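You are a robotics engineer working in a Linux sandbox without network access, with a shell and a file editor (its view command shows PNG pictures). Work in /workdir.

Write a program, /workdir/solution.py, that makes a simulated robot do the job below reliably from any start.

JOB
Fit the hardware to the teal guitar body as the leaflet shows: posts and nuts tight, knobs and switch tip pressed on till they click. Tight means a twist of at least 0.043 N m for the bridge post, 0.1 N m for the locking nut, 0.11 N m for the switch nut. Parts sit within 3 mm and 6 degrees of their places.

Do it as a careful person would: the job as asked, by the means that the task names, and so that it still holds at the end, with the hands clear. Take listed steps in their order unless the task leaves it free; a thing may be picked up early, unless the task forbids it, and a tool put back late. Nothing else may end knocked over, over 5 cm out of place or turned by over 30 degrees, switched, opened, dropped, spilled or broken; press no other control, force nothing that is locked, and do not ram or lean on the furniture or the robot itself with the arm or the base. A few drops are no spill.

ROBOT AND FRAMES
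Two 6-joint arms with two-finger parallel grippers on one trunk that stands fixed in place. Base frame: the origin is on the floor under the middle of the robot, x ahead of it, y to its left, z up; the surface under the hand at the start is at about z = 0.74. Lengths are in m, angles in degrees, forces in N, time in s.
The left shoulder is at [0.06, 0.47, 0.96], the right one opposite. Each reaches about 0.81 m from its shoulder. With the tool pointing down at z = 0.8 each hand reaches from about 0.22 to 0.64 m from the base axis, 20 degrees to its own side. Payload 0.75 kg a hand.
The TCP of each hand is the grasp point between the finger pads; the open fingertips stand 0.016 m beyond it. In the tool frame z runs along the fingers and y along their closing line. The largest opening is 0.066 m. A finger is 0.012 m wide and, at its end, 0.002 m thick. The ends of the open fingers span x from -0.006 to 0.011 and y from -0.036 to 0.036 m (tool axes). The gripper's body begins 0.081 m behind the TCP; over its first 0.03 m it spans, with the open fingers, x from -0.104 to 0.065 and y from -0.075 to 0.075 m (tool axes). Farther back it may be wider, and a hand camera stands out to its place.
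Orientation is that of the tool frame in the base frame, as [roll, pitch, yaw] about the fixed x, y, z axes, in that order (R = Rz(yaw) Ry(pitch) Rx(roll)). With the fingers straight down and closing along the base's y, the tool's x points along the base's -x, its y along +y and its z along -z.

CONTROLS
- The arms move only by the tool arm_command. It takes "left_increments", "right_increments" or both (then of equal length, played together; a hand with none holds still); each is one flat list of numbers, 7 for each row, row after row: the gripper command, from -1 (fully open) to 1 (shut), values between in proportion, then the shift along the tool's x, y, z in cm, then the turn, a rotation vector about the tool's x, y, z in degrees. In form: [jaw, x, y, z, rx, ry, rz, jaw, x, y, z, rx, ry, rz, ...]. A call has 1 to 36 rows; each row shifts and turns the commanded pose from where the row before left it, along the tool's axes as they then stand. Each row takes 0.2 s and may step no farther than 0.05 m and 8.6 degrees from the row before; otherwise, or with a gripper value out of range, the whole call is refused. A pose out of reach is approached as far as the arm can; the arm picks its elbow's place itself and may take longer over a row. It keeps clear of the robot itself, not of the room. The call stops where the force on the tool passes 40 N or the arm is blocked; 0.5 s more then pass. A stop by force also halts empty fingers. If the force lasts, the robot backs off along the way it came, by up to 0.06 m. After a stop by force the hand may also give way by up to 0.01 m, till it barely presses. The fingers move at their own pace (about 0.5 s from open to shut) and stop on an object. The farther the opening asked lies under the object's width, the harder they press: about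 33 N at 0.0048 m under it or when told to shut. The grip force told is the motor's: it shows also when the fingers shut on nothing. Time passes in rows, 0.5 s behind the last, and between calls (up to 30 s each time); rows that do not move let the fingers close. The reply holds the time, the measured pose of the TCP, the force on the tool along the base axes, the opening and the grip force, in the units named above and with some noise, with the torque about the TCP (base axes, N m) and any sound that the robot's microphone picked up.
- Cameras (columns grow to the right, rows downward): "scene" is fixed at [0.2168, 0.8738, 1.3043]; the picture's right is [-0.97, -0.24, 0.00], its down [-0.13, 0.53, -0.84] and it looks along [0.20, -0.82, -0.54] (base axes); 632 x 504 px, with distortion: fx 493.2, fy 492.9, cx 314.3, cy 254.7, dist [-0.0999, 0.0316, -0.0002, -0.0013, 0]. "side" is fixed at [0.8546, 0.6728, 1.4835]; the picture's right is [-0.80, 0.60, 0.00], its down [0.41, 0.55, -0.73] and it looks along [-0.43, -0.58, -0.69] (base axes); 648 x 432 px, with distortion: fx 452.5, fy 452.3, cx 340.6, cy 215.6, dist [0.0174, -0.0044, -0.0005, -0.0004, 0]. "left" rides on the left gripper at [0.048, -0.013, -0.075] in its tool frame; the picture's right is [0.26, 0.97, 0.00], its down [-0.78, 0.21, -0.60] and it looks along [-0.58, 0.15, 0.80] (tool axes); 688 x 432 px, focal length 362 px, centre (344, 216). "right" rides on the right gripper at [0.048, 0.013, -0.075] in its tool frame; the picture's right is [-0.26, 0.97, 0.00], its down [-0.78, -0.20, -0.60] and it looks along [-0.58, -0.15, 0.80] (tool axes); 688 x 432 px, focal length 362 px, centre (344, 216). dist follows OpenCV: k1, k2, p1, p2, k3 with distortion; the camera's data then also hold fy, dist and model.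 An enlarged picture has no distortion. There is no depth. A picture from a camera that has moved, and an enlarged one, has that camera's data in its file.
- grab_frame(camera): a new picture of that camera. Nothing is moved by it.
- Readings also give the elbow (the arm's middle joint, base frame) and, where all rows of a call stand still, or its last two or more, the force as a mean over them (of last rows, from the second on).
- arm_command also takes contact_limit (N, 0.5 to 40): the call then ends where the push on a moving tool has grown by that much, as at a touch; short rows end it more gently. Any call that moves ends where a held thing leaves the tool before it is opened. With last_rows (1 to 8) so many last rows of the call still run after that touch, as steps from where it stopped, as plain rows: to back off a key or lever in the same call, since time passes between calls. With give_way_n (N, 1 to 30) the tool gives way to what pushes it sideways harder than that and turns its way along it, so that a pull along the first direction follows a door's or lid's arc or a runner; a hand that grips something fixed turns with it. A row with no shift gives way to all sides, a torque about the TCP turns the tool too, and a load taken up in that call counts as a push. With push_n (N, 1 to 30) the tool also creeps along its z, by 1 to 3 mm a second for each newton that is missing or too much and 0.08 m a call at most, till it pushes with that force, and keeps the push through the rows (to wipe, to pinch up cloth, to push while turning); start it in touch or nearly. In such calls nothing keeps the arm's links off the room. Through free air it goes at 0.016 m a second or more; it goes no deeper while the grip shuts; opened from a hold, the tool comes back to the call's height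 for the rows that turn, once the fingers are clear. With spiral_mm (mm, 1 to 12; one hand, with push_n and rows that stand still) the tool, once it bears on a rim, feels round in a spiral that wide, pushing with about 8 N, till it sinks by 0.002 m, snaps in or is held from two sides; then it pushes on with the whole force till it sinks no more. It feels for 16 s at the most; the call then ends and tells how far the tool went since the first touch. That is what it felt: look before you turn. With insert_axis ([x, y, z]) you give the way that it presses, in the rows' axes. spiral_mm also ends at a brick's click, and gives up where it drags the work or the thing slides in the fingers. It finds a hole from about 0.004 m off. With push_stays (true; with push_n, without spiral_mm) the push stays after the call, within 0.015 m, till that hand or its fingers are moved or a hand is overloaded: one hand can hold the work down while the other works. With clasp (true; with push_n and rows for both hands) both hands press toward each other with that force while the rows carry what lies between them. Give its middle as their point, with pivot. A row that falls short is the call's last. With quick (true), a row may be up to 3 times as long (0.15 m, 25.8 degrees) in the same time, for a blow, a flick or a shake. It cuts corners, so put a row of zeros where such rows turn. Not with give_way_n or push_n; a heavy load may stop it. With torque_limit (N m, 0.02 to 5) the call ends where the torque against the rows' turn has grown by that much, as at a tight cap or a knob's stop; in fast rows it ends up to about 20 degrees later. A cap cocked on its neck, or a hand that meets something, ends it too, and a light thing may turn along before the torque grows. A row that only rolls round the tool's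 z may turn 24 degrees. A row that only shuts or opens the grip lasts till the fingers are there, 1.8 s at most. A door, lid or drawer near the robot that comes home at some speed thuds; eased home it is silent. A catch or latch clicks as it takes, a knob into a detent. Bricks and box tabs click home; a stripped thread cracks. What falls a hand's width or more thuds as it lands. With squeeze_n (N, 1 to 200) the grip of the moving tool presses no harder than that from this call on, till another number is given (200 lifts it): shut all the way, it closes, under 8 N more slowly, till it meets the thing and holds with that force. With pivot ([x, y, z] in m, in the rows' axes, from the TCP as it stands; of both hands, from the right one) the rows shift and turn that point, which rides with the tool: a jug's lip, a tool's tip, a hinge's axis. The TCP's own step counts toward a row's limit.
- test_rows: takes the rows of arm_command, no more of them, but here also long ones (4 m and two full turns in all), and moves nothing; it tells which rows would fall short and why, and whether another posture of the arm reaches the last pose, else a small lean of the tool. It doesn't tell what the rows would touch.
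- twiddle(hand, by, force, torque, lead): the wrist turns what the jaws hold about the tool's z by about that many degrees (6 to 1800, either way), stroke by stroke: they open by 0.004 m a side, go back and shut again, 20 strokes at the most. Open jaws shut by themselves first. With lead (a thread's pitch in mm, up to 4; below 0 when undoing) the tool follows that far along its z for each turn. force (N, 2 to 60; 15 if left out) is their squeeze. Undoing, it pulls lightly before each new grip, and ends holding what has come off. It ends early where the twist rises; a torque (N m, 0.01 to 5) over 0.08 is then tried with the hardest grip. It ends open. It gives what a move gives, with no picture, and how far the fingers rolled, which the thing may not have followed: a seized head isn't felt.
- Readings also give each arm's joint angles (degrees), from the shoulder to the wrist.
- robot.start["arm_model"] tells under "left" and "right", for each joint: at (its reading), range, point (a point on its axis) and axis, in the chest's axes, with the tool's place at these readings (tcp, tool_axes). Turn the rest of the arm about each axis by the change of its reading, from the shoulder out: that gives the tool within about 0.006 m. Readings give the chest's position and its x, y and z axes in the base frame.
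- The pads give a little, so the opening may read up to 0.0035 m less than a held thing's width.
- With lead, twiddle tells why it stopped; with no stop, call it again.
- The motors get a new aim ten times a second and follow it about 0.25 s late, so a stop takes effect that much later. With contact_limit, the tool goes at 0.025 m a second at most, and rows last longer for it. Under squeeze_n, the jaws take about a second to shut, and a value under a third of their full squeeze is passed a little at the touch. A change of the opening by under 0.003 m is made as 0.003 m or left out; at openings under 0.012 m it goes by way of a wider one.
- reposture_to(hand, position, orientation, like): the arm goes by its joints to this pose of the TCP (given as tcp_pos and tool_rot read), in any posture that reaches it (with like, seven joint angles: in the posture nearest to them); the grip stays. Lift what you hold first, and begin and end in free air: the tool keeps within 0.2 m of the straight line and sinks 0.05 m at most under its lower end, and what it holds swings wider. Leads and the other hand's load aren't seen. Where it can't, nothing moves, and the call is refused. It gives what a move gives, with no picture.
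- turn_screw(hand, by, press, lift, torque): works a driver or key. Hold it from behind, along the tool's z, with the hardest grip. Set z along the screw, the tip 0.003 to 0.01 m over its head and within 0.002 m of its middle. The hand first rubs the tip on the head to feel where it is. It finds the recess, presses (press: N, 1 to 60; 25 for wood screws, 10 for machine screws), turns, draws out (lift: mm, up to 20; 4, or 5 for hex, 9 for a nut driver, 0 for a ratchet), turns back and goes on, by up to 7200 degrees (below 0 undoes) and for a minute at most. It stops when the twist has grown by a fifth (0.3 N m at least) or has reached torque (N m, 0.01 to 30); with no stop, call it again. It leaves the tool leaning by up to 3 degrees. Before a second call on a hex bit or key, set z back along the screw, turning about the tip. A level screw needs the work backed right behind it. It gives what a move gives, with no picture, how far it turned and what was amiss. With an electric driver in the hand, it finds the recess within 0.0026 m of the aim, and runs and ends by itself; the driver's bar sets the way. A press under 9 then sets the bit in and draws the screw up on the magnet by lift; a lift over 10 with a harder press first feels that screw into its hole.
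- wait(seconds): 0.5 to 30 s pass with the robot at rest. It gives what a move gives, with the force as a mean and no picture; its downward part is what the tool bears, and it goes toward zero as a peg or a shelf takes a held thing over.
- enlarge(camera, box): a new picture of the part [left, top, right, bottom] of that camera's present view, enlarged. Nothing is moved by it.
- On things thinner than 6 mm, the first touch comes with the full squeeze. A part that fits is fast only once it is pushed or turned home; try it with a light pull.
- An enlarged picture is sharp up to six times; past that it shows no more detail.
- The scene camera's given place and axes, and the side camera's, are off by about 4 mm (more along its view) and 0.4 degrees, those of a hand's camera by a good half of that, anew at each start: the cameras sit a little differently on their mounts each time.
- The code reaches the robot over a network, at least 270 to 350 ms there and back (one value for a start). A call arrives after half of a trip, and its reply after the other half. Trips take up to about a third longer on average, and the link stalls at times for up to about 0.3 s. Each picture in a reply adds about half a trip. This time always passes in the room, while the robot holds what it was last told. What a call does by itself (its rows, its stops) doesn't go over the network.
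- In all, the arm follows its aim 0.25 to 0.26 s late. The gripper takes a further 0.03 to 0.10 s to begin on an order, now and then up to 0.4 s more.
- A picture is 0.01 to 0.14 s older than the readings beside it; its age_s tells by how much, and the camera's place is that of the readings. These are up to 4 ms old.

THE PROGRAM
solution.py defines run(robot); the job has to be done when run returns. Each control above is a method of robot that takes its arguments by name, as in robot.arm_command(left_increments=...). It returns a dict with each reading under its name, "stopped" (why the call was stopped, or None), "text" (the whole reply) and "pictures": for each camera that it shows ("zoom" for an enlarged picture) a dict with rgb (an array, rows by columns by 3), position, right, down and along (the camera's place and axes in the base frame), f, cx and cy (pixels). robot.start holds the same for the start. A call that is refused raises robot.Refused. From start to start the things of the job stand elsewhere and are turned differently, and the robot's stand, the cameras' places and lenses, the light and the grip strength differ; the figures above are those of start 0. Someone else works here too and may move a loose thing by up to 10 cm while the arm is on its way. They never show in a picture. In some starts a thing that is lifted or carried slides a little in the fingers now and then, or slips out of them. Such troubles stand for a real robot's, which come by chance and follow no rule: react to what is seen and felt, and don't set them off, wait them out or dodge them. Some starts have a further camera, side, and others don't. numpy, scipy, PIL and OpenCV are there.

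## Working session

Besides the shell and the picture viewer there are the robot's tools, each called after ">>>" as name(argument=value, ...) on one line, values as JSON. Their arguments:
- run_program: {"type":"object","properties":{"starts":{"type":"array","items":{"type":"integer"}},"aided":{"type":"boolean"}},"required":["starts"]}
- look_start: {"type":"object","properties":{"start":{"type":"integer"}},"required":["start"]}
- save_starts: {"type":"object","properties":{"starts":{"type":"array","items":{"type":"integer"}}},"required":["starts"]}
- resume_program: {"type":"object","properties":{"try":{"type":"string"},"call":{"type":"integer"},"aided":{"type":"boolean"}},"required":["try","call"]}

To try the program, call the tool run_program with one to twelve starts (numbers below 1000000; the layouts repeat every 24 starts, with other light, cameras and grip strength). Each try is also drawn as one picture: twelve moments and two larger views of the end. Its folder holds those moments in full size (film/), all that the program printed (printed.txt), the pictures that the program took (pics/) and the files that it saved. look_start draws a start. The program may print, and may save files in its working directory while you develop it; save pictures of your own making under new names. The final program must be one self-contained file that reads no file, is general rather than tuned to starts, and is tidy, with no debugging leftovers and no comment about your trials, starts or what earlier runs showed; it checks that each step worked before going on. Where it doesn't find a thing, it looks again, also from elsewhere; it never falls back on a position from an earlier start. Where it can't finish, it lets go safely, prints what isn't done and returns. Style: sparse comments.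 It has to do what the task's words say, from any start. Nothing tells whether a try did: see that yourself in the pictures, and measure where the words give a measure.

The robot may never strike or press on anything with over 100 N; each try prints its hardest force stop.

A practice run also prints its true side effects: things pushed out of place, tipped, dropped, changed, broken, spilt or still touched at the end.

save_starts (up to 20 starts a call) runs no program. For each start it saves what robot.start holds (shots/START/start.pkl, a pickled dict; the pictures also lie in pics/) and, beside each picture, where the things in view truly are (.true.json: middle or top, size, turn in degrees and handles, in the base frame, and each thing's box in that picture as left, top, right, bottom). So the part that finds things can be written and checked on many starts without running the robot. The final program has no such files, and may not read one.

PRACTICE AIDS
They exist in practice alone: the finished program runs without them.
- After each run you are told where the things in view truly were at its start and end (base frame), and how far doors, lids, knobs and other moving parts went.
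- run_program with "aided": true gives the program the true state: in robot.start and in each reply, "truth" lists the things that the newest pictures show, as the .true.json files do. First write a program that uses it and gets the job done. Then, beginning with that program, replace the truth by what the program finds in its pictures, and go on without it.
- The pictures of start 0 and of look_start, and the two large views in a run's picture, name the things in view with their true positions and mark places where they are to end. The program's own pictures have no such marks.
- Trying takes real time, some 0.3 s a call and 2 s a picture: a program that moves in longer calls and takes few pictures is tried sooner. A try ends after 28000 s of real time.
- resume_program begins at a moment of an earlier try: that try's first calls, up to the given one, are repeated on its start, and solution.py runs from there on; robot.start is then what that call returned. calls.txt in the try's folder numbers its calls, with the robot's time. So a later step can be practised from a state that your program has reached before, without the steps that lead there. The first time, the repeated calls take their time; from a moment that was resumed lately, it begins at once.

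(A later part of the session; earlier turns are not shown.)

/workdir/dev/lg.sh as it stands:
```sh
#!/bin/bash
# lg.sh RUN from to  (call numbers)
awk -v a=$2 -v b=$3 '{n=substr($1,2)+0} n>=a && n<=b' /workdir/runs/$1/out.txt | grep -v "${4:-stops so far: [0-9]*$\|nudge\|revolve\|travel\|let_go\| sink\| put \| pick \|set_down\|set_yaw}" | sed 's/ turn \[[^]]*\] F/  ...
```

```bash
cd /workdir; dev/lg.sh 034_start159 1405 1620 "stops so far: [0-9]*$\|nudge\|revolve" | cut -c1-190
```

```text
[1405 2618s] spot 0s (P[ 490.7 -165.8 787.3] t0.0 y2.0, 0.8013) s213 was P[ 490.9 -165.9 787.2] t0.0 y2.0
[1405 2618s] set_down 27s 
[1405 2618s] fit_part 44s 
[1405 2618s] RESULT RINGS ok 44
[1405 2618s] ===== GUARDS
[1405 2618s] plan_take 0s (right, P[ 602.1 -418.9 753.5] t0.0 y-95.3, P[-3.3 0.5 14.7] t180.0 y-0.0, 0.04317) finger guard
[1406 2623s] travel 5s right q[ 4. 50. 62. 3. 69. -81.] open 57.5 sq 0
[1408 2624s] spot 0s (P[ 602. -418.6 750.7] t0.0 y-95.1, 0.8797) s214 was P[ 602.1 -418.9 753.5] t0.0 y-95.3
[1409 2627s] set_y2s miss [-0.13 0.37 -0.06] turn [-0.03 0.19 0.23]
[1411 2630s] home 3s miss [ 0.45 -0.7 -0.47]
[1414 2633s] check_load 0s 0.9205 s215 grip [ 1.13 0.98 -2.69] axis [ 0.01 0.01 -1. ] q[ 4. 50. 62. 3. 69. -81.] open 41.6 sq 18
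[1414 2633s] pick 15s 
[1414 2633s] plan_place 0s Place(P[ 416.7 -130.8 796.5] t0.0 y-88.3) 
[1415 2639s] travel 6s right q[ 37. 37. 80. 2. 64. -54.] open 41.6 sq 18
[1418 2640s] aim_by 7s [-0.35 0.11 -0.29] s217
[1419 2640s] check_load 0s 0.8825 s218 grip [ 1.32 1.01 -2.8 ] axis [ 0.01 0. -1. ] q[ 37. 37. 80. 2. 65. -54.] open 41.6 sq 18
[1420 2645s] set_y5s miss [0.68 0.38 1.96] turn [-0.24 0.24 0.17]
[1427 2654s] home 9s miss [ 0.03 0.25 -0.49]
[1430 2657s] sink 4s 
[1430 2657s] settle 0s 4.423e-05 
[1430 2657s] put 24s [-0.35 0.11 -0.29] 
[1431 2659s] let_go 1s 
[1433 2661s] spot 0s (P[ 417.3 -129.6 796.1] t0.0 y-88.4, 0.8844) s219 was P[ 416.4 -130.7 796.2] t0.0 y-88.3
[1433 2661s] set_down 28s 
[1433 2661s] fit_part 43s 
[1433 2661s] RESULT GUARDS ok 43
[1433 2661s] ===== WASHERS
[1433 2661s] plan_take 0s (left, P[481.6 216.3 756.4] t0.0 y-30.0, P[ 3.3 0. 16.5] t180.0 y180.0, 0.034) switch washer
[1434 2671s] travel 10s right q[ 5. -10. 95. -0. 84. 0.] open 56.6 sq 0
[1435 2674s] travel 13s left q[33. 40. 81. -2. 58. 5.] open 47.7 sq 0
[1437 2675s] spot 0s (P[482.2 216.2 756.5] t0.0 y-29.7, 0.7327) s220 was P[481.6 216.3 756.4] t0.0 y-30.0
[1438 2678s] set_y2s miss [1.08 2.11 2.22] turn [-0.11 0.09 0.34]
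[1441 2682s] home 4s miss [-0.88 1.3 -0.33]
[1444 2686s] check_load 0s 0.714 s221 grip [ 1.42 -0.52 -0.38] axis [-0. 0.01 -1. ] q[32. 40. 79. -3. 60. 5.] open 33.0 sq 12
[1444 2686s] pick 25s 
[1444 2686s] plan_place 0s Place(P[400. 0. 788.5] t0.0 y0.0) 
[1445 2693s] travel 7s left q[ 57. 53. 48. -2. 76. -121.] open 33.0 sq 12
[1446 2694s] aim_by 8s [0. 0. 0.] s221
[1447 2694s] check_load 0s 0.6965 s222 grip [ 1.37 -0.51 -0.36] axis [-0. 0. -1.] q[ 57. 54. 47. -2. 76. -121.] open 33.0 sq 11
[1448 2696s] set_y2s miss [1.06 0.5 1.29] turn [0.07 0.08 0.03]
[1450 2699s] home 3s miss [-0.66 0.01 -1.44]
[1450 2699s] sink 0s 
[1450 2699s] put 13s [0. 0. 0.] 
[1452 2701s] let_go 2s 
[1454 2703s] spot 0s (P[400.7 -1.2 789.6] t0.0 y180.0, 0.6895) s223 was P[400. 0. 788.5] t0.0 y-180.0
[1454 2703s] set_down 18s 
[1454 2703s] plan_take 0s (right, P[400.7 -1.2 789.6] t0.0 y-60.0, P[ 3.3 0. 16.5] t180.0 y180.0, 0.034) switch washer
[1455 2710s] travel 7s left q[ 5. -11. 95. 0. 85. 0.] open 45.0 sq 0
[1456 2714s] travel 11s right q[ 53. 56. 43. 3. 82. 112.] open 47.6 sq 0
[1458 2716s] spot 0s (P[400.4 -0.8 788.9] t0.0 y-60.0, 0.7781) s224 was P[400.7 -1.2 789.6] t0.0 y-60.0
[1459 2718s] set_y2s miss [ 0.27 -1.8 0.21] turn [-0.28 0.17 -0.39]
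[1461 2721s] home 3s miss [-0.24 1.24 0.86]
[1462 2722s] bear 2.0 got [ 0.61 0.28 -0.02] z 788.1 F [5.4 8. 0.9]
[1462 2722s] touch_down 1s 
[1465 2726s] check_load 0s 0.8129 s225 grip [ 0.73 0.34 -0.89] axis [ 0. 0.01 -1. ] q[ 52. 55. 44. 3. 82. 112.] open 31.9 sq 12
[1465 2726s] pick 22s 
[1465 2726s] plan_place 0s Place(P[ 569.6 -227.3 788.5] t0.0 y1.7) 
[1466 2731s] travel 5s right q[21. 50. 54. 3. 77. 51.] open 31.9 sq 11
[1469 2736s] travel 4s right q[ 38. 46. 45. 33. 91. 104.] open 31.9 sq 11
[1471 2738s] travel 3s right q[ 55. 33. 72. 19. 47. 115.] open 31.9 sq 11
[1473 2745s] travel 7s right q[ 51. 37. 54. -21. 112. -49.] open 31.9 sq 10
[1475 2749s] travel 4s right q[ 52. 17. 83. -5. 62. -139.] open 31.9 sq 11
[1476 2749s] follow_body 18s P[487.5 -20.7 788.5] t0.0 y1.7
[1476 2749s] aim_by TROUBLE the place does not show where it should be
[1476 2749s] put TROUBLE the place does not show where it should be
[1476 2749s] set_down TROUBLE the place does not show where it should be
[1478 2755s] recover 6s 
[1478 2755s] plan_place 0s Place(P[ 569.6 -227.3 788.5] t0.0 y1.7) 
[1479 2758s] >> arm_command heard: thud | stopped in row 6 (right hand): the held thing left the tool; the commanded pose is now the measured one
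[1480 2759s] travel TROUBLE the arm was stopped on its way
[1480 2759s] aim_by TROUBLE the arm was stopped on its way
[1480 2759s] put TROUBLE the arm was stopped on its way
[1480 2759s] set_down TROUBLE the arm was stopped on its way
[1483 2764s] recover 5s 
[1485 2769s] travel 2s right q[ 23. 35. 69. 24. 71. -150.] open 65.9 sq 0
[1487 2773s] travel 4s right q[ 61. 31. 71. -31. 64. -153.] open 65.9 sq 0
[1489 2776s] travel 4s right q[ 44. -3. 120. -40. 37. -76.] open 65.9 sq 0
[1491 2781s] travel 4s right q[ 46. 26. 67. 1. 94. -15.] open 65.9 sq 0
[1493 2784s] travel 4s right q[ 53. 48. 32. -1. 106. 60.] open 65.9 sq 0
[1495 2788s] travel 4s right q[ 27. 32. 60. 27. 65. 109.] open 65.9 sq 0
[1497 2792s] travel 4s right q[59. 16. 92. 8. 60. 76.] open 65.9 sq 0
[1499 2795s] travel 3s right q[ 62. 44. 58. -20. 76. 136.] open 65.9 sq 0
[1501 2798s] travel 3s right q[ 31. 41. 51. 26. 82. 146.] open 65.9 sq 0
[1503 2831s] travel 32s right q[ 36. 53. 37. 26. 102. 136.] open 65.9 sq 0
[1505 2837s] travel 6s right q[ 58. 25. 84. -15. 70. 10.] open 65.9 sq 0
[1507 2841s] travel 4s right q[ 40. 28. 87. 16. 54. -97.] open 65.9 sq 0
[1508 2841s] assign 6 top [('switch washer', 89), ('switch washer', 88)] -> [('switch washer', 'P[418.7 -83.1 800.7] t1.4 y-50.7')]
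[1508 2841s] inspect 42s ((89.27, P[418.7 -83.1 799.8] t1.4 y-50.7, switch washer), (87.91, P[418.5 -83. 799.9] t1.0 y-0.5, switch washer), (85.54, P[418.6 -83.2 799.8] t2.1 y-102.8, switch 
[1508 2841s] search 76s 
[1508 2841s] plan_take 0s (right, P[418.7 -83.1 799.8] t1.4 y117.7, P[ 6. 0. 16.5] t180.0 y180.0, 0.034) switch washer
[1509 2850s] travel 9s right q[ 46. 42. 68. 4. 71. -73.] open 47.8 sq 0
[1511 2851s] spot 0s (P[418.5 -83. 799.4] t1.4 y118.0, 0.6638) s243 was P[418.7 -83.1 799.8] t1.4 y117.7
[1512 2853s] set_y2s miss [ 0.27 -1.03 0.72] turn [-0.16 0.19 -0.02]
[1514 2856s] home 3s miss [-0.92 -0.5 -0.49]
[1515 2857s] bear 2.0 got [-0.24 -0.12 -3.27] z 796.8 F [-1.9 -1.5 1.5]
[1516 2858s] bear 2.0 got [-1.52 -1.1 -4.55] z 792.3 F [ 0.7 -0.2 2. ]
[1516 2858s] touch_down 2s 
[1517 2860s] pick TROUBLE the fingers missed the switch washer
[1520 2865s] recover 6s 
[1522 2870s] travel 2s right q[ 49. 27. 89. -9. 62. -33.] open 66.0 sq 0
[1524 2874s] travel 4s right q[ 54. 34. 72. -14. 78. -124.] open 66.0 sq 0
[1526 2881s] travel 7s right q[53. 50. 45. 0. 93. 73.] open 66.0 sq 0
[1527 2881s] assign 6 top [('switch washer', 76), ('switch washer', 68)] -> [('switch washer', 'P[417.9 -83.4 800.7] t1.7 y-154.5')]
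[1527 2881s] inspect 15s ((76.21, P[417.9 -83.4 799.8] t1.7 y-154.5, switch washer), (68.16, P[418.1 -83.3 799.7] t0.5 y118.2, switch washer), (67.41, P[418.1 -83.3 799.8] t0.5 y0.1, switch 
[1527 2881s] search 15s 
[1527 2881s] plan_take 0s (right, P[417.9 -83.4 799.8] t1.7 y-89.4, P[ 3.3 0. 16.5] t180.0 y180.0, 0.034) switch washer
[1528 2886s] travel 5s right q[ 46. 40. 71. 2. 68. 135.] open 48.0 sq 0
[1530 2887s] spot 0s (P[417.5 -83. 800.1] t1.7 y-89.3, 0.5798) s247 was P[417.9 -83.4 799.8] t1.7 y-89.4
[1531 2889s] set_y2s miss [-1.32 1.16 1.81] turn [-0.01 0.13 -0.13]
[1536 2896s] home 6s miss [-0.3 1.28 1.04]
[1537 2897s] bear 2.0 got [ 0.22 -1.21 -2.66] z 796.5 F [0.3 0.3 1.4]
[1538 2898s] bear 2.0 got [-0.81 -0.72 -3.39] z 793.1 F [0.6 0.6 2.1]
[1538 2898s] touch_down 2s 
[1541 2902s] check_load 0s 0.4958 s248 grip [ 1.67 -0.32 -7.18] axis [-0.01 0.01 -1. ] q[ 46. 40. 71. 2. 68. 134.] open 33.9 sq 10
[1541 2902s] pick 21s 
[1541 2902s] plan_place 0s Place(P[ 416. -284. 739.5] t0.0 y0.0) 
[1542 2911s] travel 10s right q[ 24. 29. 108. 4. 43. 7.] open 32.8 sq 12
[1543 2912s] aim_by 10s [0. 0. 0.] s248
[1544 2912s] check_load 0s 0.06209 s249 grip [ 1.67 0. -7.18] axis [-0.01 0. -1. ] q[ 25. 29. 108. 4. 43. 7.] open 32.8 sq 11
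[1545 2914s] set_y2s miss [-0.9 0.95 -0.88] turn [-0.21 0.18 -0.08]
[1547 2918s] >> arm_command stopped in row 3 (right hand): the held thing left the tool; the commanded pose is now the measured one
[1548 2920s] home TROUBLE the hand was stopped
[1548 2920s] put TROUBLE the hand was stopped
[1548 2920s] set_down TROUBLE the hand was stopped
[1551 2925s] recover 5s 
[1553 2930s] travel 2s right q[37. 22. 98. -9. 65. 63.] open 66.0 sq 0
[1555 2935s] travel 5s right q[ 15. 21. 105. 23. 46. 158.] open 66.0 sq 0
[1557 2943s] travel 8s right q[ 27. 10. 125. -11. 29. -73.] open 66.0 sq 0
[1558 2943s] assign 0 top [] -> []
[1558 2943s] inspect 18s () 
[1559 2948s] travel 6s right q[ 3. 2. 125. 22. 54. -50.] open 66.0 sq 0
[1561 2951s] travel 3s right q[ 12. 28. 82. 6. 100. -50.] open 66.0 sq 0
[1563 2954s] travel 3s right q[ 38. 27. 85. -26. 80. -49.] open 66.0 sq 0
[1565 2959s] travel 5s right q[ 20. -5. 130. 38. 54. 26.] open 66.0 sq 0
[1567 2963s] travel 4s right q[ 56. 15. 118. -40. 43. 108.] open 66.0 sq 0
[1569 2967s] travel 4s right q[ 41. 8. 122. 14. 26. 126.] open 66.0 sq 0
[1571 2970s] travel 4s right q[ -6. 37. 67. 23. 88. 144.] open 66.0 sq 0
[1574 2981s] travel 11s right q[ 30. 27. 90. -14. 67. -158.] open 66.0 sq 0
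[1576 2984s] travel 2s right q[ 19. 58. 37. -5. 101. -158.] open 66.0 sq 0
[1578 3017s] travel 33s right q[ 36. 30. 95. -17. 72. -153.] open 66.0 sq 0
[1580 3023s] travel 6s right q[ 18. 6. 125. 12. 47. -17.] open 66.0 sq 0
[1582 3027s] travel 5s right q[ 44. 4. 126. -17. 45. 150.] open 66.0 sq 0
[1583 3027s] assign 7 top [('switch washer', 101), ('switch washer', 100)] -> [('switch washer', 'P[ 391. -301.6 740.6] t0.7 y103.1')]
[1583 3027s] inspect 43s ((100.8, P[ 391. -301.6 738.7] t0.7 y103.1, switch washer), (100.2, P[ 391. -301.6 738.7] t0.6 y0.8, switch washer), (99.87, P[ 391. -301.6 738.7] t0.8 y-51.3, switc
[1583 3027s] search 102s 
[1583 3027s] plan_take 0s (right, P[ 391. -301.6 739.7] t0.7 y32.1, P[ 3.3 0. 16.5] t180.0 y180.0, 0.034) switch washer
[1584 3035s] travel 8s right q[ 26. 24. 115. 3. 41. -7.] open 48.0 sq 0
[1586 3036s] spot 0s (P[ 391.5 -301.7 738.5] t0.7 y32.4, 0.6944) s265 was P[ 391. -301.6 739.7] t0.7 y32.1
[1587 3038s] set_y2s miss [-0.53 -1.56 0.86] turn [-0.27 0.3 -0.5 ]
[1589 3041s] home 3s miss [1.42 1.1 0.5 ]
[1590 3042s] bear 2.0 got [-0.28 -0.57 -0.48] z 737.6 F [-6. -2.8 8.8]
[1590 3042s] touch_down 1s 
[1593 3046s] check_load 0s 0.6996 s266 grip [-1.64 0.43 -0.94] axis [-0.01 -0. -1. ] q[ 26. 24. 114. 3. 42. -7.] open 33.1 sq 12
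[1593 3046s] pick 19s 
[1593 3046s] plan_place 0s Place(P[ 569.6 -227.3 788.5] t0.0 y1.7) 
[1594 3051s] travel 5s right q[23. 56. 40. 3. 84. -8.] open 33.1 sq 10
[1596 3052s] aim_by 6s [-1.54 -2.45 -0.75] s267
[1597 3052s] check_load 0s 0.7548 s268 grip [-1.61 0.41 -0.93] axis [-0.01 0. -1. ] q[23. 56. 40. 3. 83. -8.] open 33.1 sq 11
[1598 3055s] set_y3s miss [-0.67 -0.37 -0.74] turn [0.18 0.25 0.05]
[1600 3058s] home 3s miss [ 0.43 -0.09 -0.48]
[1608 3069s] home 11s miss [-0.27 -0.02 0.7 ]
[1611 3072s] sink 4s 
[1612 3074s] bear 2.0 got [-0.17 0.11 -1.44] z 792.2 F [-6.7 -3.8 4.1]
[1613 3075s] bear 2.0 got [-0.04 0.08 -0.18] z 792.0 F [-8.2 -3.6 4.6]
[1614 3076s] bear 4.5 got [-0.14 0.1 -0.15] z 791.9 F [-6.2 -2.7 7.3]
[1614 3076s] settle 4s 0.002359 
[1614 3076s] put 30s [-1.54 -2.45 -0.75] 
[1616 3078s] let_go 2s 
[1618 3081s] spot 0s (P[ 568.1 -230.1 787.7] t0.0 y30.2, 0.6852) s269 was P[ 568.1 -229.8 787.7] t0.0 y30.0
[1618 3081s] set_down 35s 
[1618 3081s] fit_part 420s 
[1618 3081s] RESULT WASHERS ok 420
[1618 3081s] ===== SWITCH_NUTS
[1618 3081s] plan_take 0s (left, P[539.6 217.1 756.4] t0.0 y-30.0, P[ 1.2 0. 18.9] t172.5 y180.0, 0.019) switch nut
[1619 3091s] travel 10s right q[ 5. -10. 94. -0. 85. -0.] open 48.0 sq 0
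[1620 3094s] travel 14s left q[29. 44. 73. -2. 54. 1.] open 32.8 sq 0
```

View /workdir/runs/034_start159/film.png

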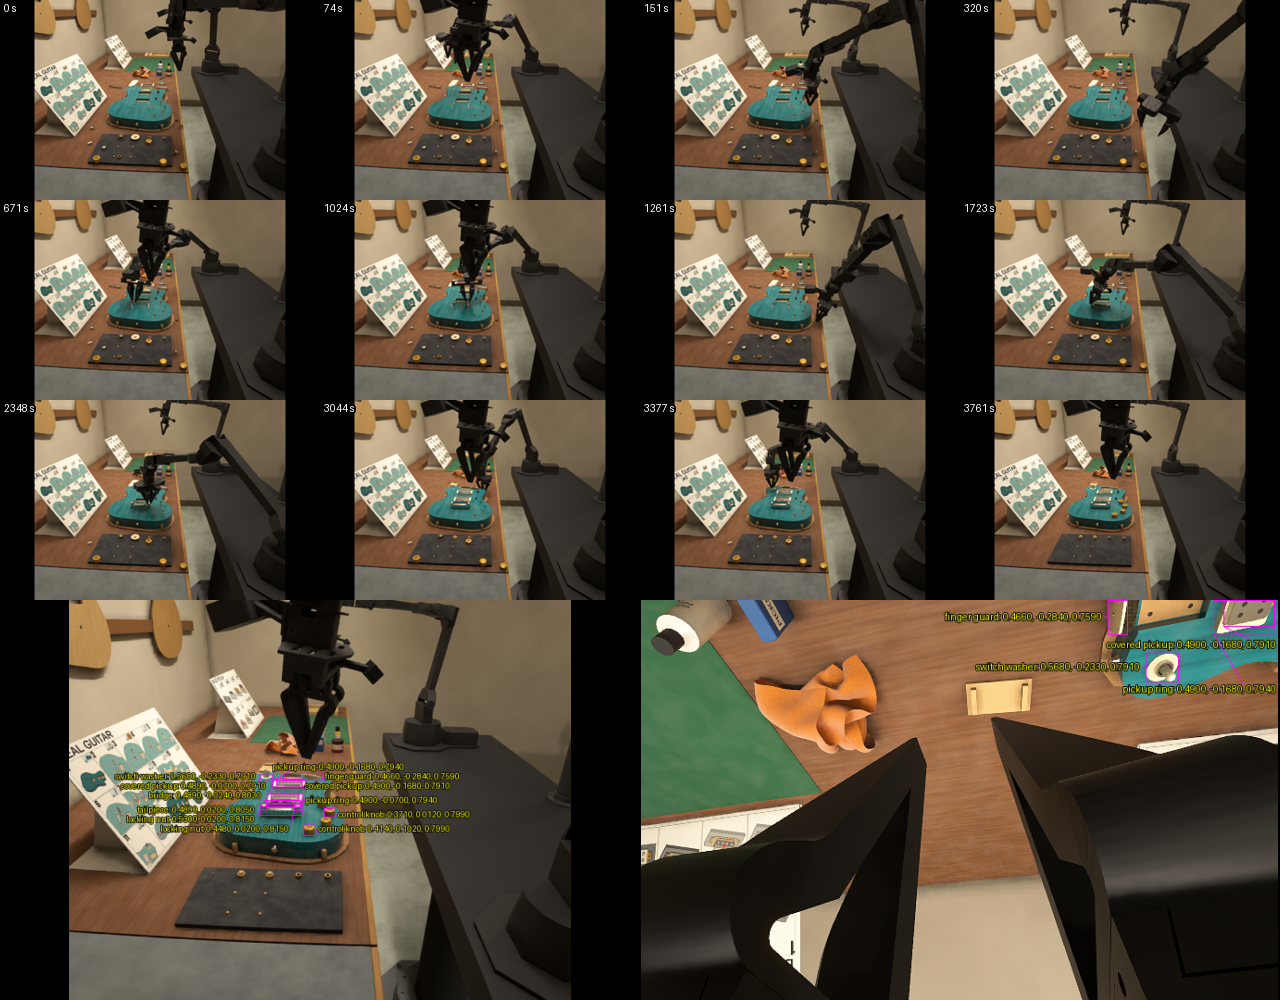

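```bash
cd /workdir; cat src/p9_skills.py
```

```text
# ---------------------------------------------------------------- taking up

def descent(tool):
    """Straight down, but along the fingers' faces."""
    return unit(tool.R[:, 1] * tool.R[2, 1] - UP)


def lowest_fingertip(tool, opening):
    return min((tool @ corners)[:, 2].min() for corners in both_fingers(blade(0), opening))


def clearance(part, tool):
    """How far the hand has to back off to have its fingertips above a part."""
    return max((part.pose @ part.kind.shape.corners)[:, 2].max() - lowest_fingertip(tool, part.width), 0) + 2 * MM


def roomy_opening(obstacles, width, tools):
    """The widest opening that the fingers have room for in all these poses, with a margin."""
    snug = min(finger_gap(obstacles, obstacles.close, tools, width).min() - 0.3 * MM, 0.5 * MM)
    for gap in (7 * MM, 5.5 * MM, 4 * MM):
        if finger_gap(obstacles, obstacles.near, tools, width + 2 * gap).min() > snug:
            return min(width + 2 * gap, WIDE)
    return width + 5.5 * MM


def home(arm, point, goal, way, gate, tolerance, beyond=1.):
    """Brings a point of the tool along way to goal or so far beyond, having it on line by the time that it is gate short of it."""
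    for step in range(16):
        miss = goal - arm.tool() @ point
        left, aside = miss @ way, miss - way * (miss @ way)
        slack = max(1, step / 5)
        lined_up = norm(aside) < tolerance * slack or gate > 0 and left < gate - 2.5 * MM
        if -beyond < left / slack < 0.7 * MM and lined_up:
            return
        ahead = min(left, left / 2 + 2 * MM, 7 * MM) if lined_up else min(left - gate, (left - gate) / 2 + 1.5 * MM, 7 * MM)
        arm.nudge(point, aside + way * ahead, way, give=1.5 * MM / slack ** 2)
        strain, miss = arm.strain(), goal - arm.tool() @ point
        if strain @ way > 2.5 * MM and -beyond < miss @ way < 2 * MM:
            return
        if strain @ way > 6 * MM:
            require(arm.force @ way > -4, 'something is in the way')
            arm.reset()
        elif norm(np.cross(strain, way)) > 3.5 * MM:
            arm.relax()
            if norm(miss) < 2.5 * MM:
                return
    raise Trouble('the hand did not get there')


def set_yaw(arm, pose, tolerance):
    line(arm, pose)
    for _ in range(3):
        if abs(rotvec(pose.R @ arm.tool().R.T)[2]) > rad(tolerance):
            line(arm, pose)


def spot(arm, part, reach, height):
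    """Looks for a part within reach of where it should lie and about so far off its height; gives its pose and the match."""
    shape, found = part.kind.shape, []
    picture, ways = arm.look(part.middle(), shape.radius + 0.012), level_freedom(3.5 * MM, height, 6)
    ray = unit(part.middle() - picture.pose.p)
    for model in [shape] + ([] if part.kind.round else [Drawn(shape.curves[0])]):
        slid = slide(picture, model, part.pose, reach, max(0.45 * MM, shape.radius / 70))[1]
        for pose in [part.pose] + [slid + ray * k * height for k in (0, -2, 2)]:
            pose, match, _ = fit([picture], model, pose, ways, (1, 0.7, 0.5, 0.3, 0.2), pivot=part.middle(pose))
            found.append((pose, match - 0.15 * (model is not shape) - 10 * norm(pose.p - part.pose.p)))
    return max(found, key=lambda f: f[1])


def holding(arm, part):
    return min(part.width, part.kind.width) - 5 * MM < arm.opening < part.width + 3 * MM


def centred(part, grip, share=1., slip=0.):
    """A part's pose in the tool's frame once the fingers have centred it and by that share squared it up, after a slip along its length."""
    y, k = np.array([0, 1., 0]), abs(grip.R[1]).argmax()
    if part.kind.round:
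        lengthwise = grip.axis * grip.axis[1]
        pinch, facing = part.middle(grip), unit(lengthwise if k == 2 else y - lengthwise)
    else:
        pinch, facing = part.pinch + (slip, 0, 0), grip.R[:, k] * np.sign(grip.R[1, k])
        if part.across:
            rim = resample(part.kind.shape.curves[0] * MM, MM)[0]
            walls = rim[np.argsort(abs(rim[:, 0] - pinch[0]))[:12], 1]
            pinch[1] += share * ((walls.max() + walls.min()) / 2 - pinch[1])
            facing = grip.R[:, 1] * np.sign(grip.R[1, 1])
        grip += grip.R[:, 0] * -slip
        pinch = grip @ pinch
    swing = np.cross(facing, y)
    return grip.turned(turn(share * unit(swing) * np.arcsin(min(norm(swing), 1))), pinch) + -y * pinch[1]


def check_load(arm):
    """Measures how the part sits between the fingers."""
    part, shape = arm.held, arm.held.kind.shape
    require(holding(arm, part), 'the %s is not in the hand' % part.kind.name)
    picture = arm.look(part.middle(arm.tool() @ part.grip), shape.radius + 0.008, at_load=True)
    (x, y, z), pivot, loose = picture.tool.R.T, picture.tool @ (PAD - UP * 3 * MM), 5 if part.askew else 1
    ways = freedom(('shift', x, 2 * MM), ('shift', y, 0.5 * MM * loose), ('shift', z, 1.5 * MM),
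                   ('turn', x, 0.8 * loose), ('turn', y, 4), ('turn', z, 0.4 * loose))
    found = []

    def consider(pose, doubt):
        pose, match, _ = fit([picture], shape, pose, ways, (2, 1.4) * part.askew + (1, 0.7, 0.5, 0.3, 0.2), pivot=pivot)
        found.append((pose, match - doubt * (1 if match > 0.5 else 2.5)))
        found.sort(key=lambda f: -f[1])

    for share in (0, 0.35, 0.7, 1) if part.askew else (1,):
        consider(picture.tool @ centred(part, part.grip, share), 0)
    for sag, slip in itertools.product((3 * MM, 6 * MM, 9 * MM), (0,) if part.kind.round else (0, -4 * MM, 4 * MM)):
        consider(picture.tool @ centred(part, part.grip) + (z * sag + x * slip), 0.03 + 3 * (sag + abs(slip)))
    for swing, slip in itertools.product((0, -12, 12, -25, 25, -45, 45), (0,) if part.kind.round else (0, -0.016, 0.016, -0.03, 0.03)):
        if found[0][1] < (0.45 if slip else 0.55):
            pose = (picture.tool @ centred(part, part.grip, 1, slip)).turned(turn(y * rad(swing)), pivot)
            moved, ray = slide(picture, shape, pose, 0.008)[1].p - pose.p, unit(pose.p - picture.pose.p)
            consider(pose + (moved - y * (moved @ y) - ray * (moved @ ray)), abs(swing) / 400 + abs(slip) + 0.03)
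    pose = found[0][0]
    if part.kind.round and len(part.kind.sides) == 1:
        consider(pose @ part.kind.over, 0.07)
    for slip in () if part.kind.round else np.array([-10, -6.5, -3, 3, 6.5, 10]) * MM:
        consider(pose + pose.R[:, 0] * slip, 0.02 + 3 * abs(slip))
    pose, match = found[0]
    part.grip = picture.tool.inv @ pose if match > 0.33 else centred(part, part.grip)
    part.pinch = part.grip.inv @ (PAD - UP * 3 * MM)
    return match


def pick(world, part, arm, stance, hand, width):
    part.pose, part.width, part.pinch = stance, width, hand @ PAD
    part.askew, part.across = bool(part.kind is GUARDS or abs(hand.R[:, 1]).max() < 0.999), abs(hand.R[1, 1]) > 0.4
    goal = stance @ hand
    way, gate, obstacles = descent(goal), clearance(part, goal), world.obstacles(part)
    approach(arm, goal + way * -(gate + 0.02), world.obstacles(), roomy_opening(obstacles, width, goal[None]))
    gaps = [finger_gap(o, o.close, goal[None], opening)[0] for o, opening in ((obstacles, width), (world.obstacles(), width + 6 * MM))]
    shallow, flush = gate < 5.5 * MM, gate < 7 * MM and min(gaps) < 1.2 * MM
    try:
        (pose, match), fresh, part.just_seen = spot(arm, part, 0.008, 1.8 * MM), part.just_seen, False
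        if match > 0.33 and norm(part.middle(pose) - part.middle()) < 6 * MM:
            part.pose, goal = pose, pose @ hand
        else:
            world.vain_grasps.append(part.middle())
            require(fresh and match > 0.2, 'the %s is not where it was' % part.kind.name)
        set_yaw(arm, goal + way * -(gate + 6 * MM), 3)
        deeper = goal.axis * (2 * MM, 2 * MM, 0) + way * MM * (shallow and not flush)
        home(arm, PAD, goal @ PAD + deeper, way, gate, 1.2 * MM, 1.6 * MM)
        if flush:
            touch_down(arm, goal.R)
        arm.grip(0., squeeze_n=part.kind.squeeze)
        if not holding(arm, part):
            world.vain_grasps.append(part.middle())
            raise Trouble('the fingers missed the %s' % part.kind.name)
        arm.held, part.grip = part, centred(part, arm.tool().inv @ part.pose, not part.askew)
        part.width = arm.opening + MM if part.askew and not part.kind.round else width
    finally:
        part.lose()
    line(arm, arm.tool() + UP * 0.03, 0)
    check_load(arm)


# ---------------------------------------------------------------- setting down

def let_go(arm, obstacles):
    if norm(arm.strain()) > 2 * MM:
        arm.relax()
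    part, tool = arm.held, arm.tool()
    arm.grip(roomy_opening(obstacles, part.width, tool[None]))
    arm.held, part.pose = None, tool @ part.grip


def back_off(arm, part):
    tool = arm.tool()
    line(arm, tool + descent(tool) * -(clearance(part, tool) + 0.018), 0, 4 * MM)


def aim_by(world, arm, place, goal):
    """Goes to where the place's marks show past the load; gives by how much they stand off where they were thought to be."""
    obstacles = world.obstacles()
    X = np.vstack([(pose @ shape.edges(UP, 2 * MM)[0])[::2] for shape, pose in place.marks] or [place.pose.p])
    steps = np.arange(-60, 61, 10) * MM
    shifts = np.array(list(itertools.product(steps, steps, place.clear + np.array([12, 22, 35, 55]) * MM)))
    shifts = shifts[arm.room(arm.solve(goal + shifts)) > 2]
    require(len(shifts), 'the place is out of reach')
    poses = Pose(goal.p + shifts, np.tile(goal.R, (len(shifts), 1, 1)))
    shown = in_view(arm, poses, X, 4 * MM).mean(1) * bool(place.marks)
    cramped = np.clip(0.008 - obstacles.hand_gap(poses, arm.opening, arm.load()), 0, 1)
    approach(arm, poses[(norm(shifts, axis=1) + 20 * cramped - 0.15 * np.minimum(shown, 0.9)).argmin()], obstacles)
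    offsets, ways = [], level_freedom(3 * MM, MM)
    for shape, pose in place.marks:
        points = pose @ shape.edges(UP, MM)[0]
        picture = arm.look(points.mean(0), norm(points - points.mean(0), axis=1).max() + 0.008)
        fits = [fit([picture], shape, start, ways) for start in (pose, slide(picture, shape, pose, 3 * MM)[1])]
        fits.append(fit([picture], shape, slide(picture, shape, pose, 3.5 * MM, 0.2 * MM, 0.5 * MM)[1], ways, (0.3, 0.2, 0.15)))
        found, match, shown = max(fits, key=lambda f: f[1] - 30 * norm(f[0].p - pose.p))
        if match > 0.45 and match * shown > 0.16 and norm(found.p - pose.p) < 4 * MM:
            offsets.append(found.p - pose.p)
    offset = np.mean(offsets or [np.zeros(3)], 0)
    if place.marks and not world.body_checked and (not offsets or norm(offset[:2]) > 2.8 * MM):
        follow_body(world, arm)
        raise Trouble('the place does not show where it should be')
    return offset


def sink(arm, point, goal, guided=0.):
    """Lowers a point of the tool toward goal till it meets something; from the height guided above goal on it follows its guide."""
    for step in range(20):
        miss, load = goal - arm.tool() @ point, -arm.strain()[2]
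        if miss[2] > -0.4 * MM or load > MM * (1 if arm.force[2] > 5 else 2):
            break
        down = min(-miss[2] + 0.3 * MM, 2.5 * MM if step < 2 or load > MM else 5 * MM)
        arm.nudge(point, miss * (1, 1, 0) * (load < MM and -miss[2] > guided) - UP * down, -UP, 0)


def bear(arm, point, R, force):
    """Pushes straight down with a point of the tool, giving way to the sides and keeping the tool's axes at R."""
    pose = Pose(arm.tool() @ point - R @ point - UP * MM * np.sign(force), R)
    require(not arm.move([arm.reach(pose)], push=force)['stopped'], 'the hand was stopped')


def touch_down(arm, R):
    """Lets the fingertips down till they rest on something."""
    before = arm.tool() @ PAD
    bear(arm, PAD, R, 2)
    if (before - arm.tool() @ PAD)[2] > 1.5 * MM:
        bear(arm, PAD, R, 2)


def settle(arm, point, goal, R):
    """Lets the load find its way down a guide under a light push; returns how far above goal it stays."""
    miss, idle = arm.tool() @ point - goal, 0
    while miss[2] > 0.8 * MM and norm(miss[:2]) < 4 * MM and idle < 2:
        bear(arm, point, R, 2 + 2.5 * idle)
        before, miss = miss, arm.tool() @ point - goal
        idle = idle + 1 if before[2] - miss[2] < 0.6 * MM else 0
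    return miss[2]


def stir(arm, point, goal):
    """Circles the hand about the wrist while its load bears on a rim; returns whether the load then dropped."""
    rest, start, wrist = arm.aim, arm.tool() @ point, arm.skeleton(arm.aim)[1]
    aim, centre, here = arm.forward(rest), np.zeros(3), start
    lever = aim @ point - wrist
    for half in range(8):
        angles = 180 * half + np.arange(30, 181, 30.)
        shifts = centre + heading(angles) * (2 + angles[:, None] / 200) * MM
        poses = aim.turned(turn(np.cross(lever, shifts) / (lever @ lever) + np.outer(np.sin(rad(0.7 * angles)), UP * rad(1))), wrist)
        require(not arm.play(arm.inverse(poses + (aim @ point + shifts - poses @ point)))['stopped'], 'the hand was stopped')
        before, here = here, arm.tool() @ point
        centre += (goal - (before + here) / 2) * (0.7, 0.7, 0)
        if here[2] < start[2] - 1.3 * MM or norm((here - goal)[:2]) > 3 * MM:
            break
    arm.play([arm.inverse(aim + (here - start) * (1, 1, 0))] * 2)
    return (arm.tool() @ point)[2] < start[2] - MM


def put(world, arm, place, rng):
    """Sets the held part on its place, or on its guide as far as it slides; the fingers stay shut."""
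    part, kind, obstacles = arm.held, arm.held.kind, world.obstacles()
    cost = rate_place(arm, obstacles, kind, place, part.hold())[:, 0]
    require(np.isfinite(cost.min()), 'the %s cannot be set down as it is held' % kind.name)
    stance, grip = stances(kind, place.pose)[cost.argmin()], part.grip
    for attempt in range(4):
        offset = aim_by(world, arm, place, stance @ part.grip.inv)
        check_load(arm)
        require(norm(part.middle(part.grip) - part.middle(grip)) < 3 * MM and angle_between(part.grip.axis, grip.axis) < 7,
                'the %s has shifted in the fingers' % kind.name)
        goal = (stance + offset + heading(rng.uniform(0, 360)) * attempt * 0.3 * MM) @ part.grip.inv
        point = goal.inv @ (place.pose.p + (goal @ part.grip).p - stance.p)
        fingers = max(-finger_gap(obstacles, obstacles.close, goal[None], part.width)[0], 0)
        goal += UP * fingers * (not place.entry)
        bottom = goal @ point
        set_yaw(arm, goal + UP * (place.clear + 9 * MM), 3 if kind.round or not place.entry else 0.6)
        if place.clear > place.entry:
            home(arm, point, bottom + UP * (place.clear + 2 * MM), -UP, 0, 1.5 * MM)
        home(arm, point, bottom + UP * (place.entry + 1.5 * MM), -UP, 0, 0.55 * MM if place.entry else 2 * MM)
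        world.body_checked = False
        if not place.entry:
            sink(arm, point, bottom - UP * MM)
            return offset
        low = place.start - 1.5 * MM if place.finish else fingers
        sink(arm, point, bottom + UP * low, place.entry - low - 2 * MM)
        left = settle(arm, point, bottom + UP * low, goal.R)
        for _ in range(2):
            if left > 2.5 * MM and place.finish != 'screw' and stir(arm, point, bottom):
                left = settle(arm, point, bottom + UP * low, goal.R)
            else:
                break
        if left < (3.7 + attempt if place.finish == 'screw' else 2.5) * MM and norm((arm.tool() @ point - bottom)[:2]) < 3.5 * MM:
            return offset
        lift_off(arm, place)
    raise Trouble('the %s does not go onto its place' % kind.name)


def lift_off(arm, place):
    """Draws the held part straight up off its guide."""
    arm.relax()
    lowest = (arm.tool() @ arm.load()[0])[:, 2].min()
    line(arm, arm.tool() + UP * max(place.pose.p[2] + place.clear + 0.012 - lowest, 5 * MM), 0, 4 * MM)


def restful_axes(part):
    """The hand's axes that bring a held part nearest to a sound rest; an overturned flat part then topples toward its base."""
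    R = hand_axes(0, *np.array(list(itertools.product(np.arange(-45, 46, 5.), repeat=2))).T)
    attitude, incline = R @ part.grip.R, angle_between(R[..., 2], -UP)
    tilt, slope = angle_between(attitude[..., 2], UP), deg(np.arcsin(np.clip(abs(attitude[:, 2, 0]), 0, 1)))
    badness = abs(tilt[:, None] - part.kind.rests).min(1) + 3 * slope * (not part.kind.round) + 0.1 * incline
    return R[(badness + 999 * (incline > 52)).argmin()]


def lay_down(world, arm):
    """Lays the held part down on a free spot nearby that is within easy reach."""
    part, obstacles, found = arm.held, world.obstacles(), []
    for R in about(2, rad(np.arange(0, 360, 30))) @ restful_axes(part):
        tool = Pose(R=R)
        pose = tool @ part.grip
        lowest = min((tool @ arm.load()[0])[:, 2].min(), lowest_fingertip(tool, part.width + 8 * MM))
        for spare in (0.024, 0.012, 0.004):
            spots = free_spots(world, obstacles, part.kind.shape, pose + -part.middle(pose), spare)[::7]
            if len(spots):
                tools = Pose(spots - (*part.middle(pose)[:2], lowest - MM), np.tile(R, (len(spots), 1, 1)))
                qs = arm.solve(tools)
                badness = norm(tools.p - arm.tool().p, axis=1) + 2 * np.maximum(norm((spots - arm.shoulder)[:, :2], axis=1) - 0.52, 0)
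                badness += np.clip(1 - arm.room(qs) / 8, 0, 9) + (abs(qs[:, 3]) > rad(95)) + 0.001 / spare + 0.02 * abs(qs[:, 5] - arm.q[5])
                badness += obstacles.gap(obstacles.wide, tools, np.vstack([HAND, *both_fingers(FINGER[8:], part.width + 8 * MM)])) < 3 * MM
                found.append((badness.min(), tools[badness.argmin()]))
    goal = min(found, key=lambda f: f[0])[1]
    approach(arm, goal + UP * 0.02, obstacles)
    sink(arm, PAD, goal @ PAD - UP * MM)
    let_go(arm, obstacles)
    back_off(arm, part)
    part.lose()


# ---------------------------------------------------------------- pressing and screwing

TIGHT = 5


def press(arm, seat, clicks):
    """Pushes the held part down till more than so many clicks have been heard; returns whether they have."""
    point, R = arm.held.grip.p, arm.tool().R
    for force in np.arange(6, 27, 2.5):
        if arm.bot.clicks == clicks and (arm.tool() @ point)[2] > seat.pose.p[2] - 3 * MM:
            bear(arm, point, R, force)
    arm.relax()
    return arm.bot.clicks > clicks


def revolve(arm, tool, axis, angles, rise=0., push=0.):
    """Swings the hand through the pose tool turned clockwise by each angle round the upright through the point axis."""
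    poses = tool.turned(about(2, -rad(angles)), axis) + np.outer(rise - PITCH * angles / 360, UP)
    require(not arm.move(arm.solve(poses), push=push)['stopped'], 'the hand was stopped')


def start_thread(world, arm, axis):
    """Turns the held part under a push; if the thread then holds it against a pull, returns the angle."""
    obstacles, qs = world.obstacles(), arm.solve(arm.tool().turned(about(2, -rad(np.arange(5, 300, 5))), axis))
    gaps = finger_gap(obstacles, obstacles.close, arm.tool(qs), arm.held.width)
    arc = 5 * np.cumprod((arm.room(qs) > 1) & (gaps > -MM)).sum()
    revolve(arm, arm.tool(), axis, np.arange(0, arc + 1, 7.5), -0.5 * MM, 3)
    before = arm.tool()
    bear(arm, PAD, before.R, -3)
    caught = arm.tool().p[2] - before.p[2] < 2.2 * MM or arm.force[2] < -4.3
    arm.relax()
    return arc if caught else None


def best_stroke(world, part, pose, haste):
    """The arm, the hand's pose relative to the part's place and the angle for a sound stroke, the longer the more haste."""
    obstacles, kind, holds, found = world.obstacles(part), part.kind, Holds(part.kind.holds.group(), slack=0), []
    for arm in world.bot.arms:
        cost, q = rate(arm, obstacles, kind, pose, holds)
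        cost, arc = cost[:360 // SPIN], arcs(cost, q)[:360 // SPIN]
        lean = angle_between(holds.hands.axis, -UP)
        badness = np.where(arc > 0, haste / np.maximum(arc, 1) + holds.costs + 0.3 * cost + (lean / 40) ** 2, np.inf)
        spin, g = np.unravel_index(badness.argmin(), badness.shape)
        found.append((badness[spin, g], arm, (squared(kind, pose) @ kind.spins[spin] @ holds.hands[g]) + -pose.p, arc[spin, g]))
    badness, *stroke = min(found, key=lambda f: f[0])
    require(np.isfinite(badness), 'the %s cannot be turned' % kind.name)
    return stroke


def stroke(arm, part, seat, axis, arc, idle):
    """Turns the gripped part by up to arc and scores the twists that show it to be tight; returns the angle."""
    def firm():
        return abs(arm.opening - part.kind.width) < 3 * MM

    tool, done, due = arm.tool(), 0, 360 * seat.start / PITCH
    core = tool.inv @ part.middle()
    while done < arc and part.twists < TIGHT and firm() and norm((arm.tool() @ core - axis)[:2]) < (3 if part.twists else 4.5) * MM:
        piece = min(arc - done, 100, max(10 if part.twists else 20, due - 220 - part.turned))
        revolve(arm, tool, axis, done + np.linspace(0, piece, 2 + int(piece / 8))[1:], push=3 * (part.turned < 60))
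        done, part.turned = done + piece, part.turned + piece
        if part.turned < due - 200:
            idle.append(arm.torque[2])
        elif firm():
            twist = arm.torque[2] - np.clip(np.median(idle), 0.05, 0.1)
            part.twists += sum(twist > max(share * seat.twist, 0.07) for share in (0.8, 1.2))
    return done


def screw(world, part, seat):
    """Turns a part down its thread, stroke by stroke, till it has several times been felt to be tight."""
    def height():
        return max(seat.start - PITCH * part.turned / 360, 0)

    resumed, part.worked, due = part.worked, True, 360 * seat.start / PITCH
    if resumed:
        follow_body(world, world.bot.nearer(part.pose.p))
    axis = np.r_[part.pose.p[:2], seat.pose.p[2]]
    arm, hand, arc = best_stroke(world, part, Pose(axis), 250 if height() > 0.5 * MM else 50)
    opening = roomy_opening(world.obstacles(part), part.width, (hand + axis).turned(about(2, -rad(np.arange(0, arc, 7.5))), axis) + UP * 4 * MM)
    part.pose = Pose(axis + UP * height())
    way, gate = descent(hand), clearance(part, hand + part.pose.p) + 1.5 * MM
    approach(arm, hand + (part.pose.p - way * (gate + 0.014)), world.obstacles(), opening)
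    shown = not resumed or shows_at(arm, part)
    axis[:2], idle, misses, most = part.pose.p[:2], [0.06], 0, max(due, part.turned) + 3 * 360
    while shown:
        part.pose = Pose(axis + UP * max(height() - 1.5 * MM, 0))
        home(arm, PAD, hand @ PAD + part.pose.p, way, gate, 1.3 * MM, 1.3 * MM)
        arm.grip(0., squeeze_n=part.kind.squeeze)
        done, gate = stroke(arm, part, seat, axis, arc, idle), 0
        arm.grip(opening)
        misses = 0 if done else misses + 1
        if part.twists >= TIGHT or misses > 2 or part.turned > most:
            break
        revolve(arm, hand + part.pose.p, axis, np.r_[done, np.arange(done, 0, -7.5), 0], 4 * MM)
    part.fitted = part.twists >= TIGHT
    part.pose = Pose(axis + UP * height() * (not part.fitted))
    back_off(arm, part)
    if not (shown and shows_at(arm, part) or part.fitted):
        part.lose()
    require(part.fitted, 'the %s does not get tight' % part.kind.name)


def shows_at(arm, part):
    """Whether a part shows in the pose that it should have; takes the pose that it shows in."""
    pose, match = spot(arm, part, 0.005, 0.3 * MM)
    if match > 0.36:
        part.pose = pose
    return match > 0.36
```

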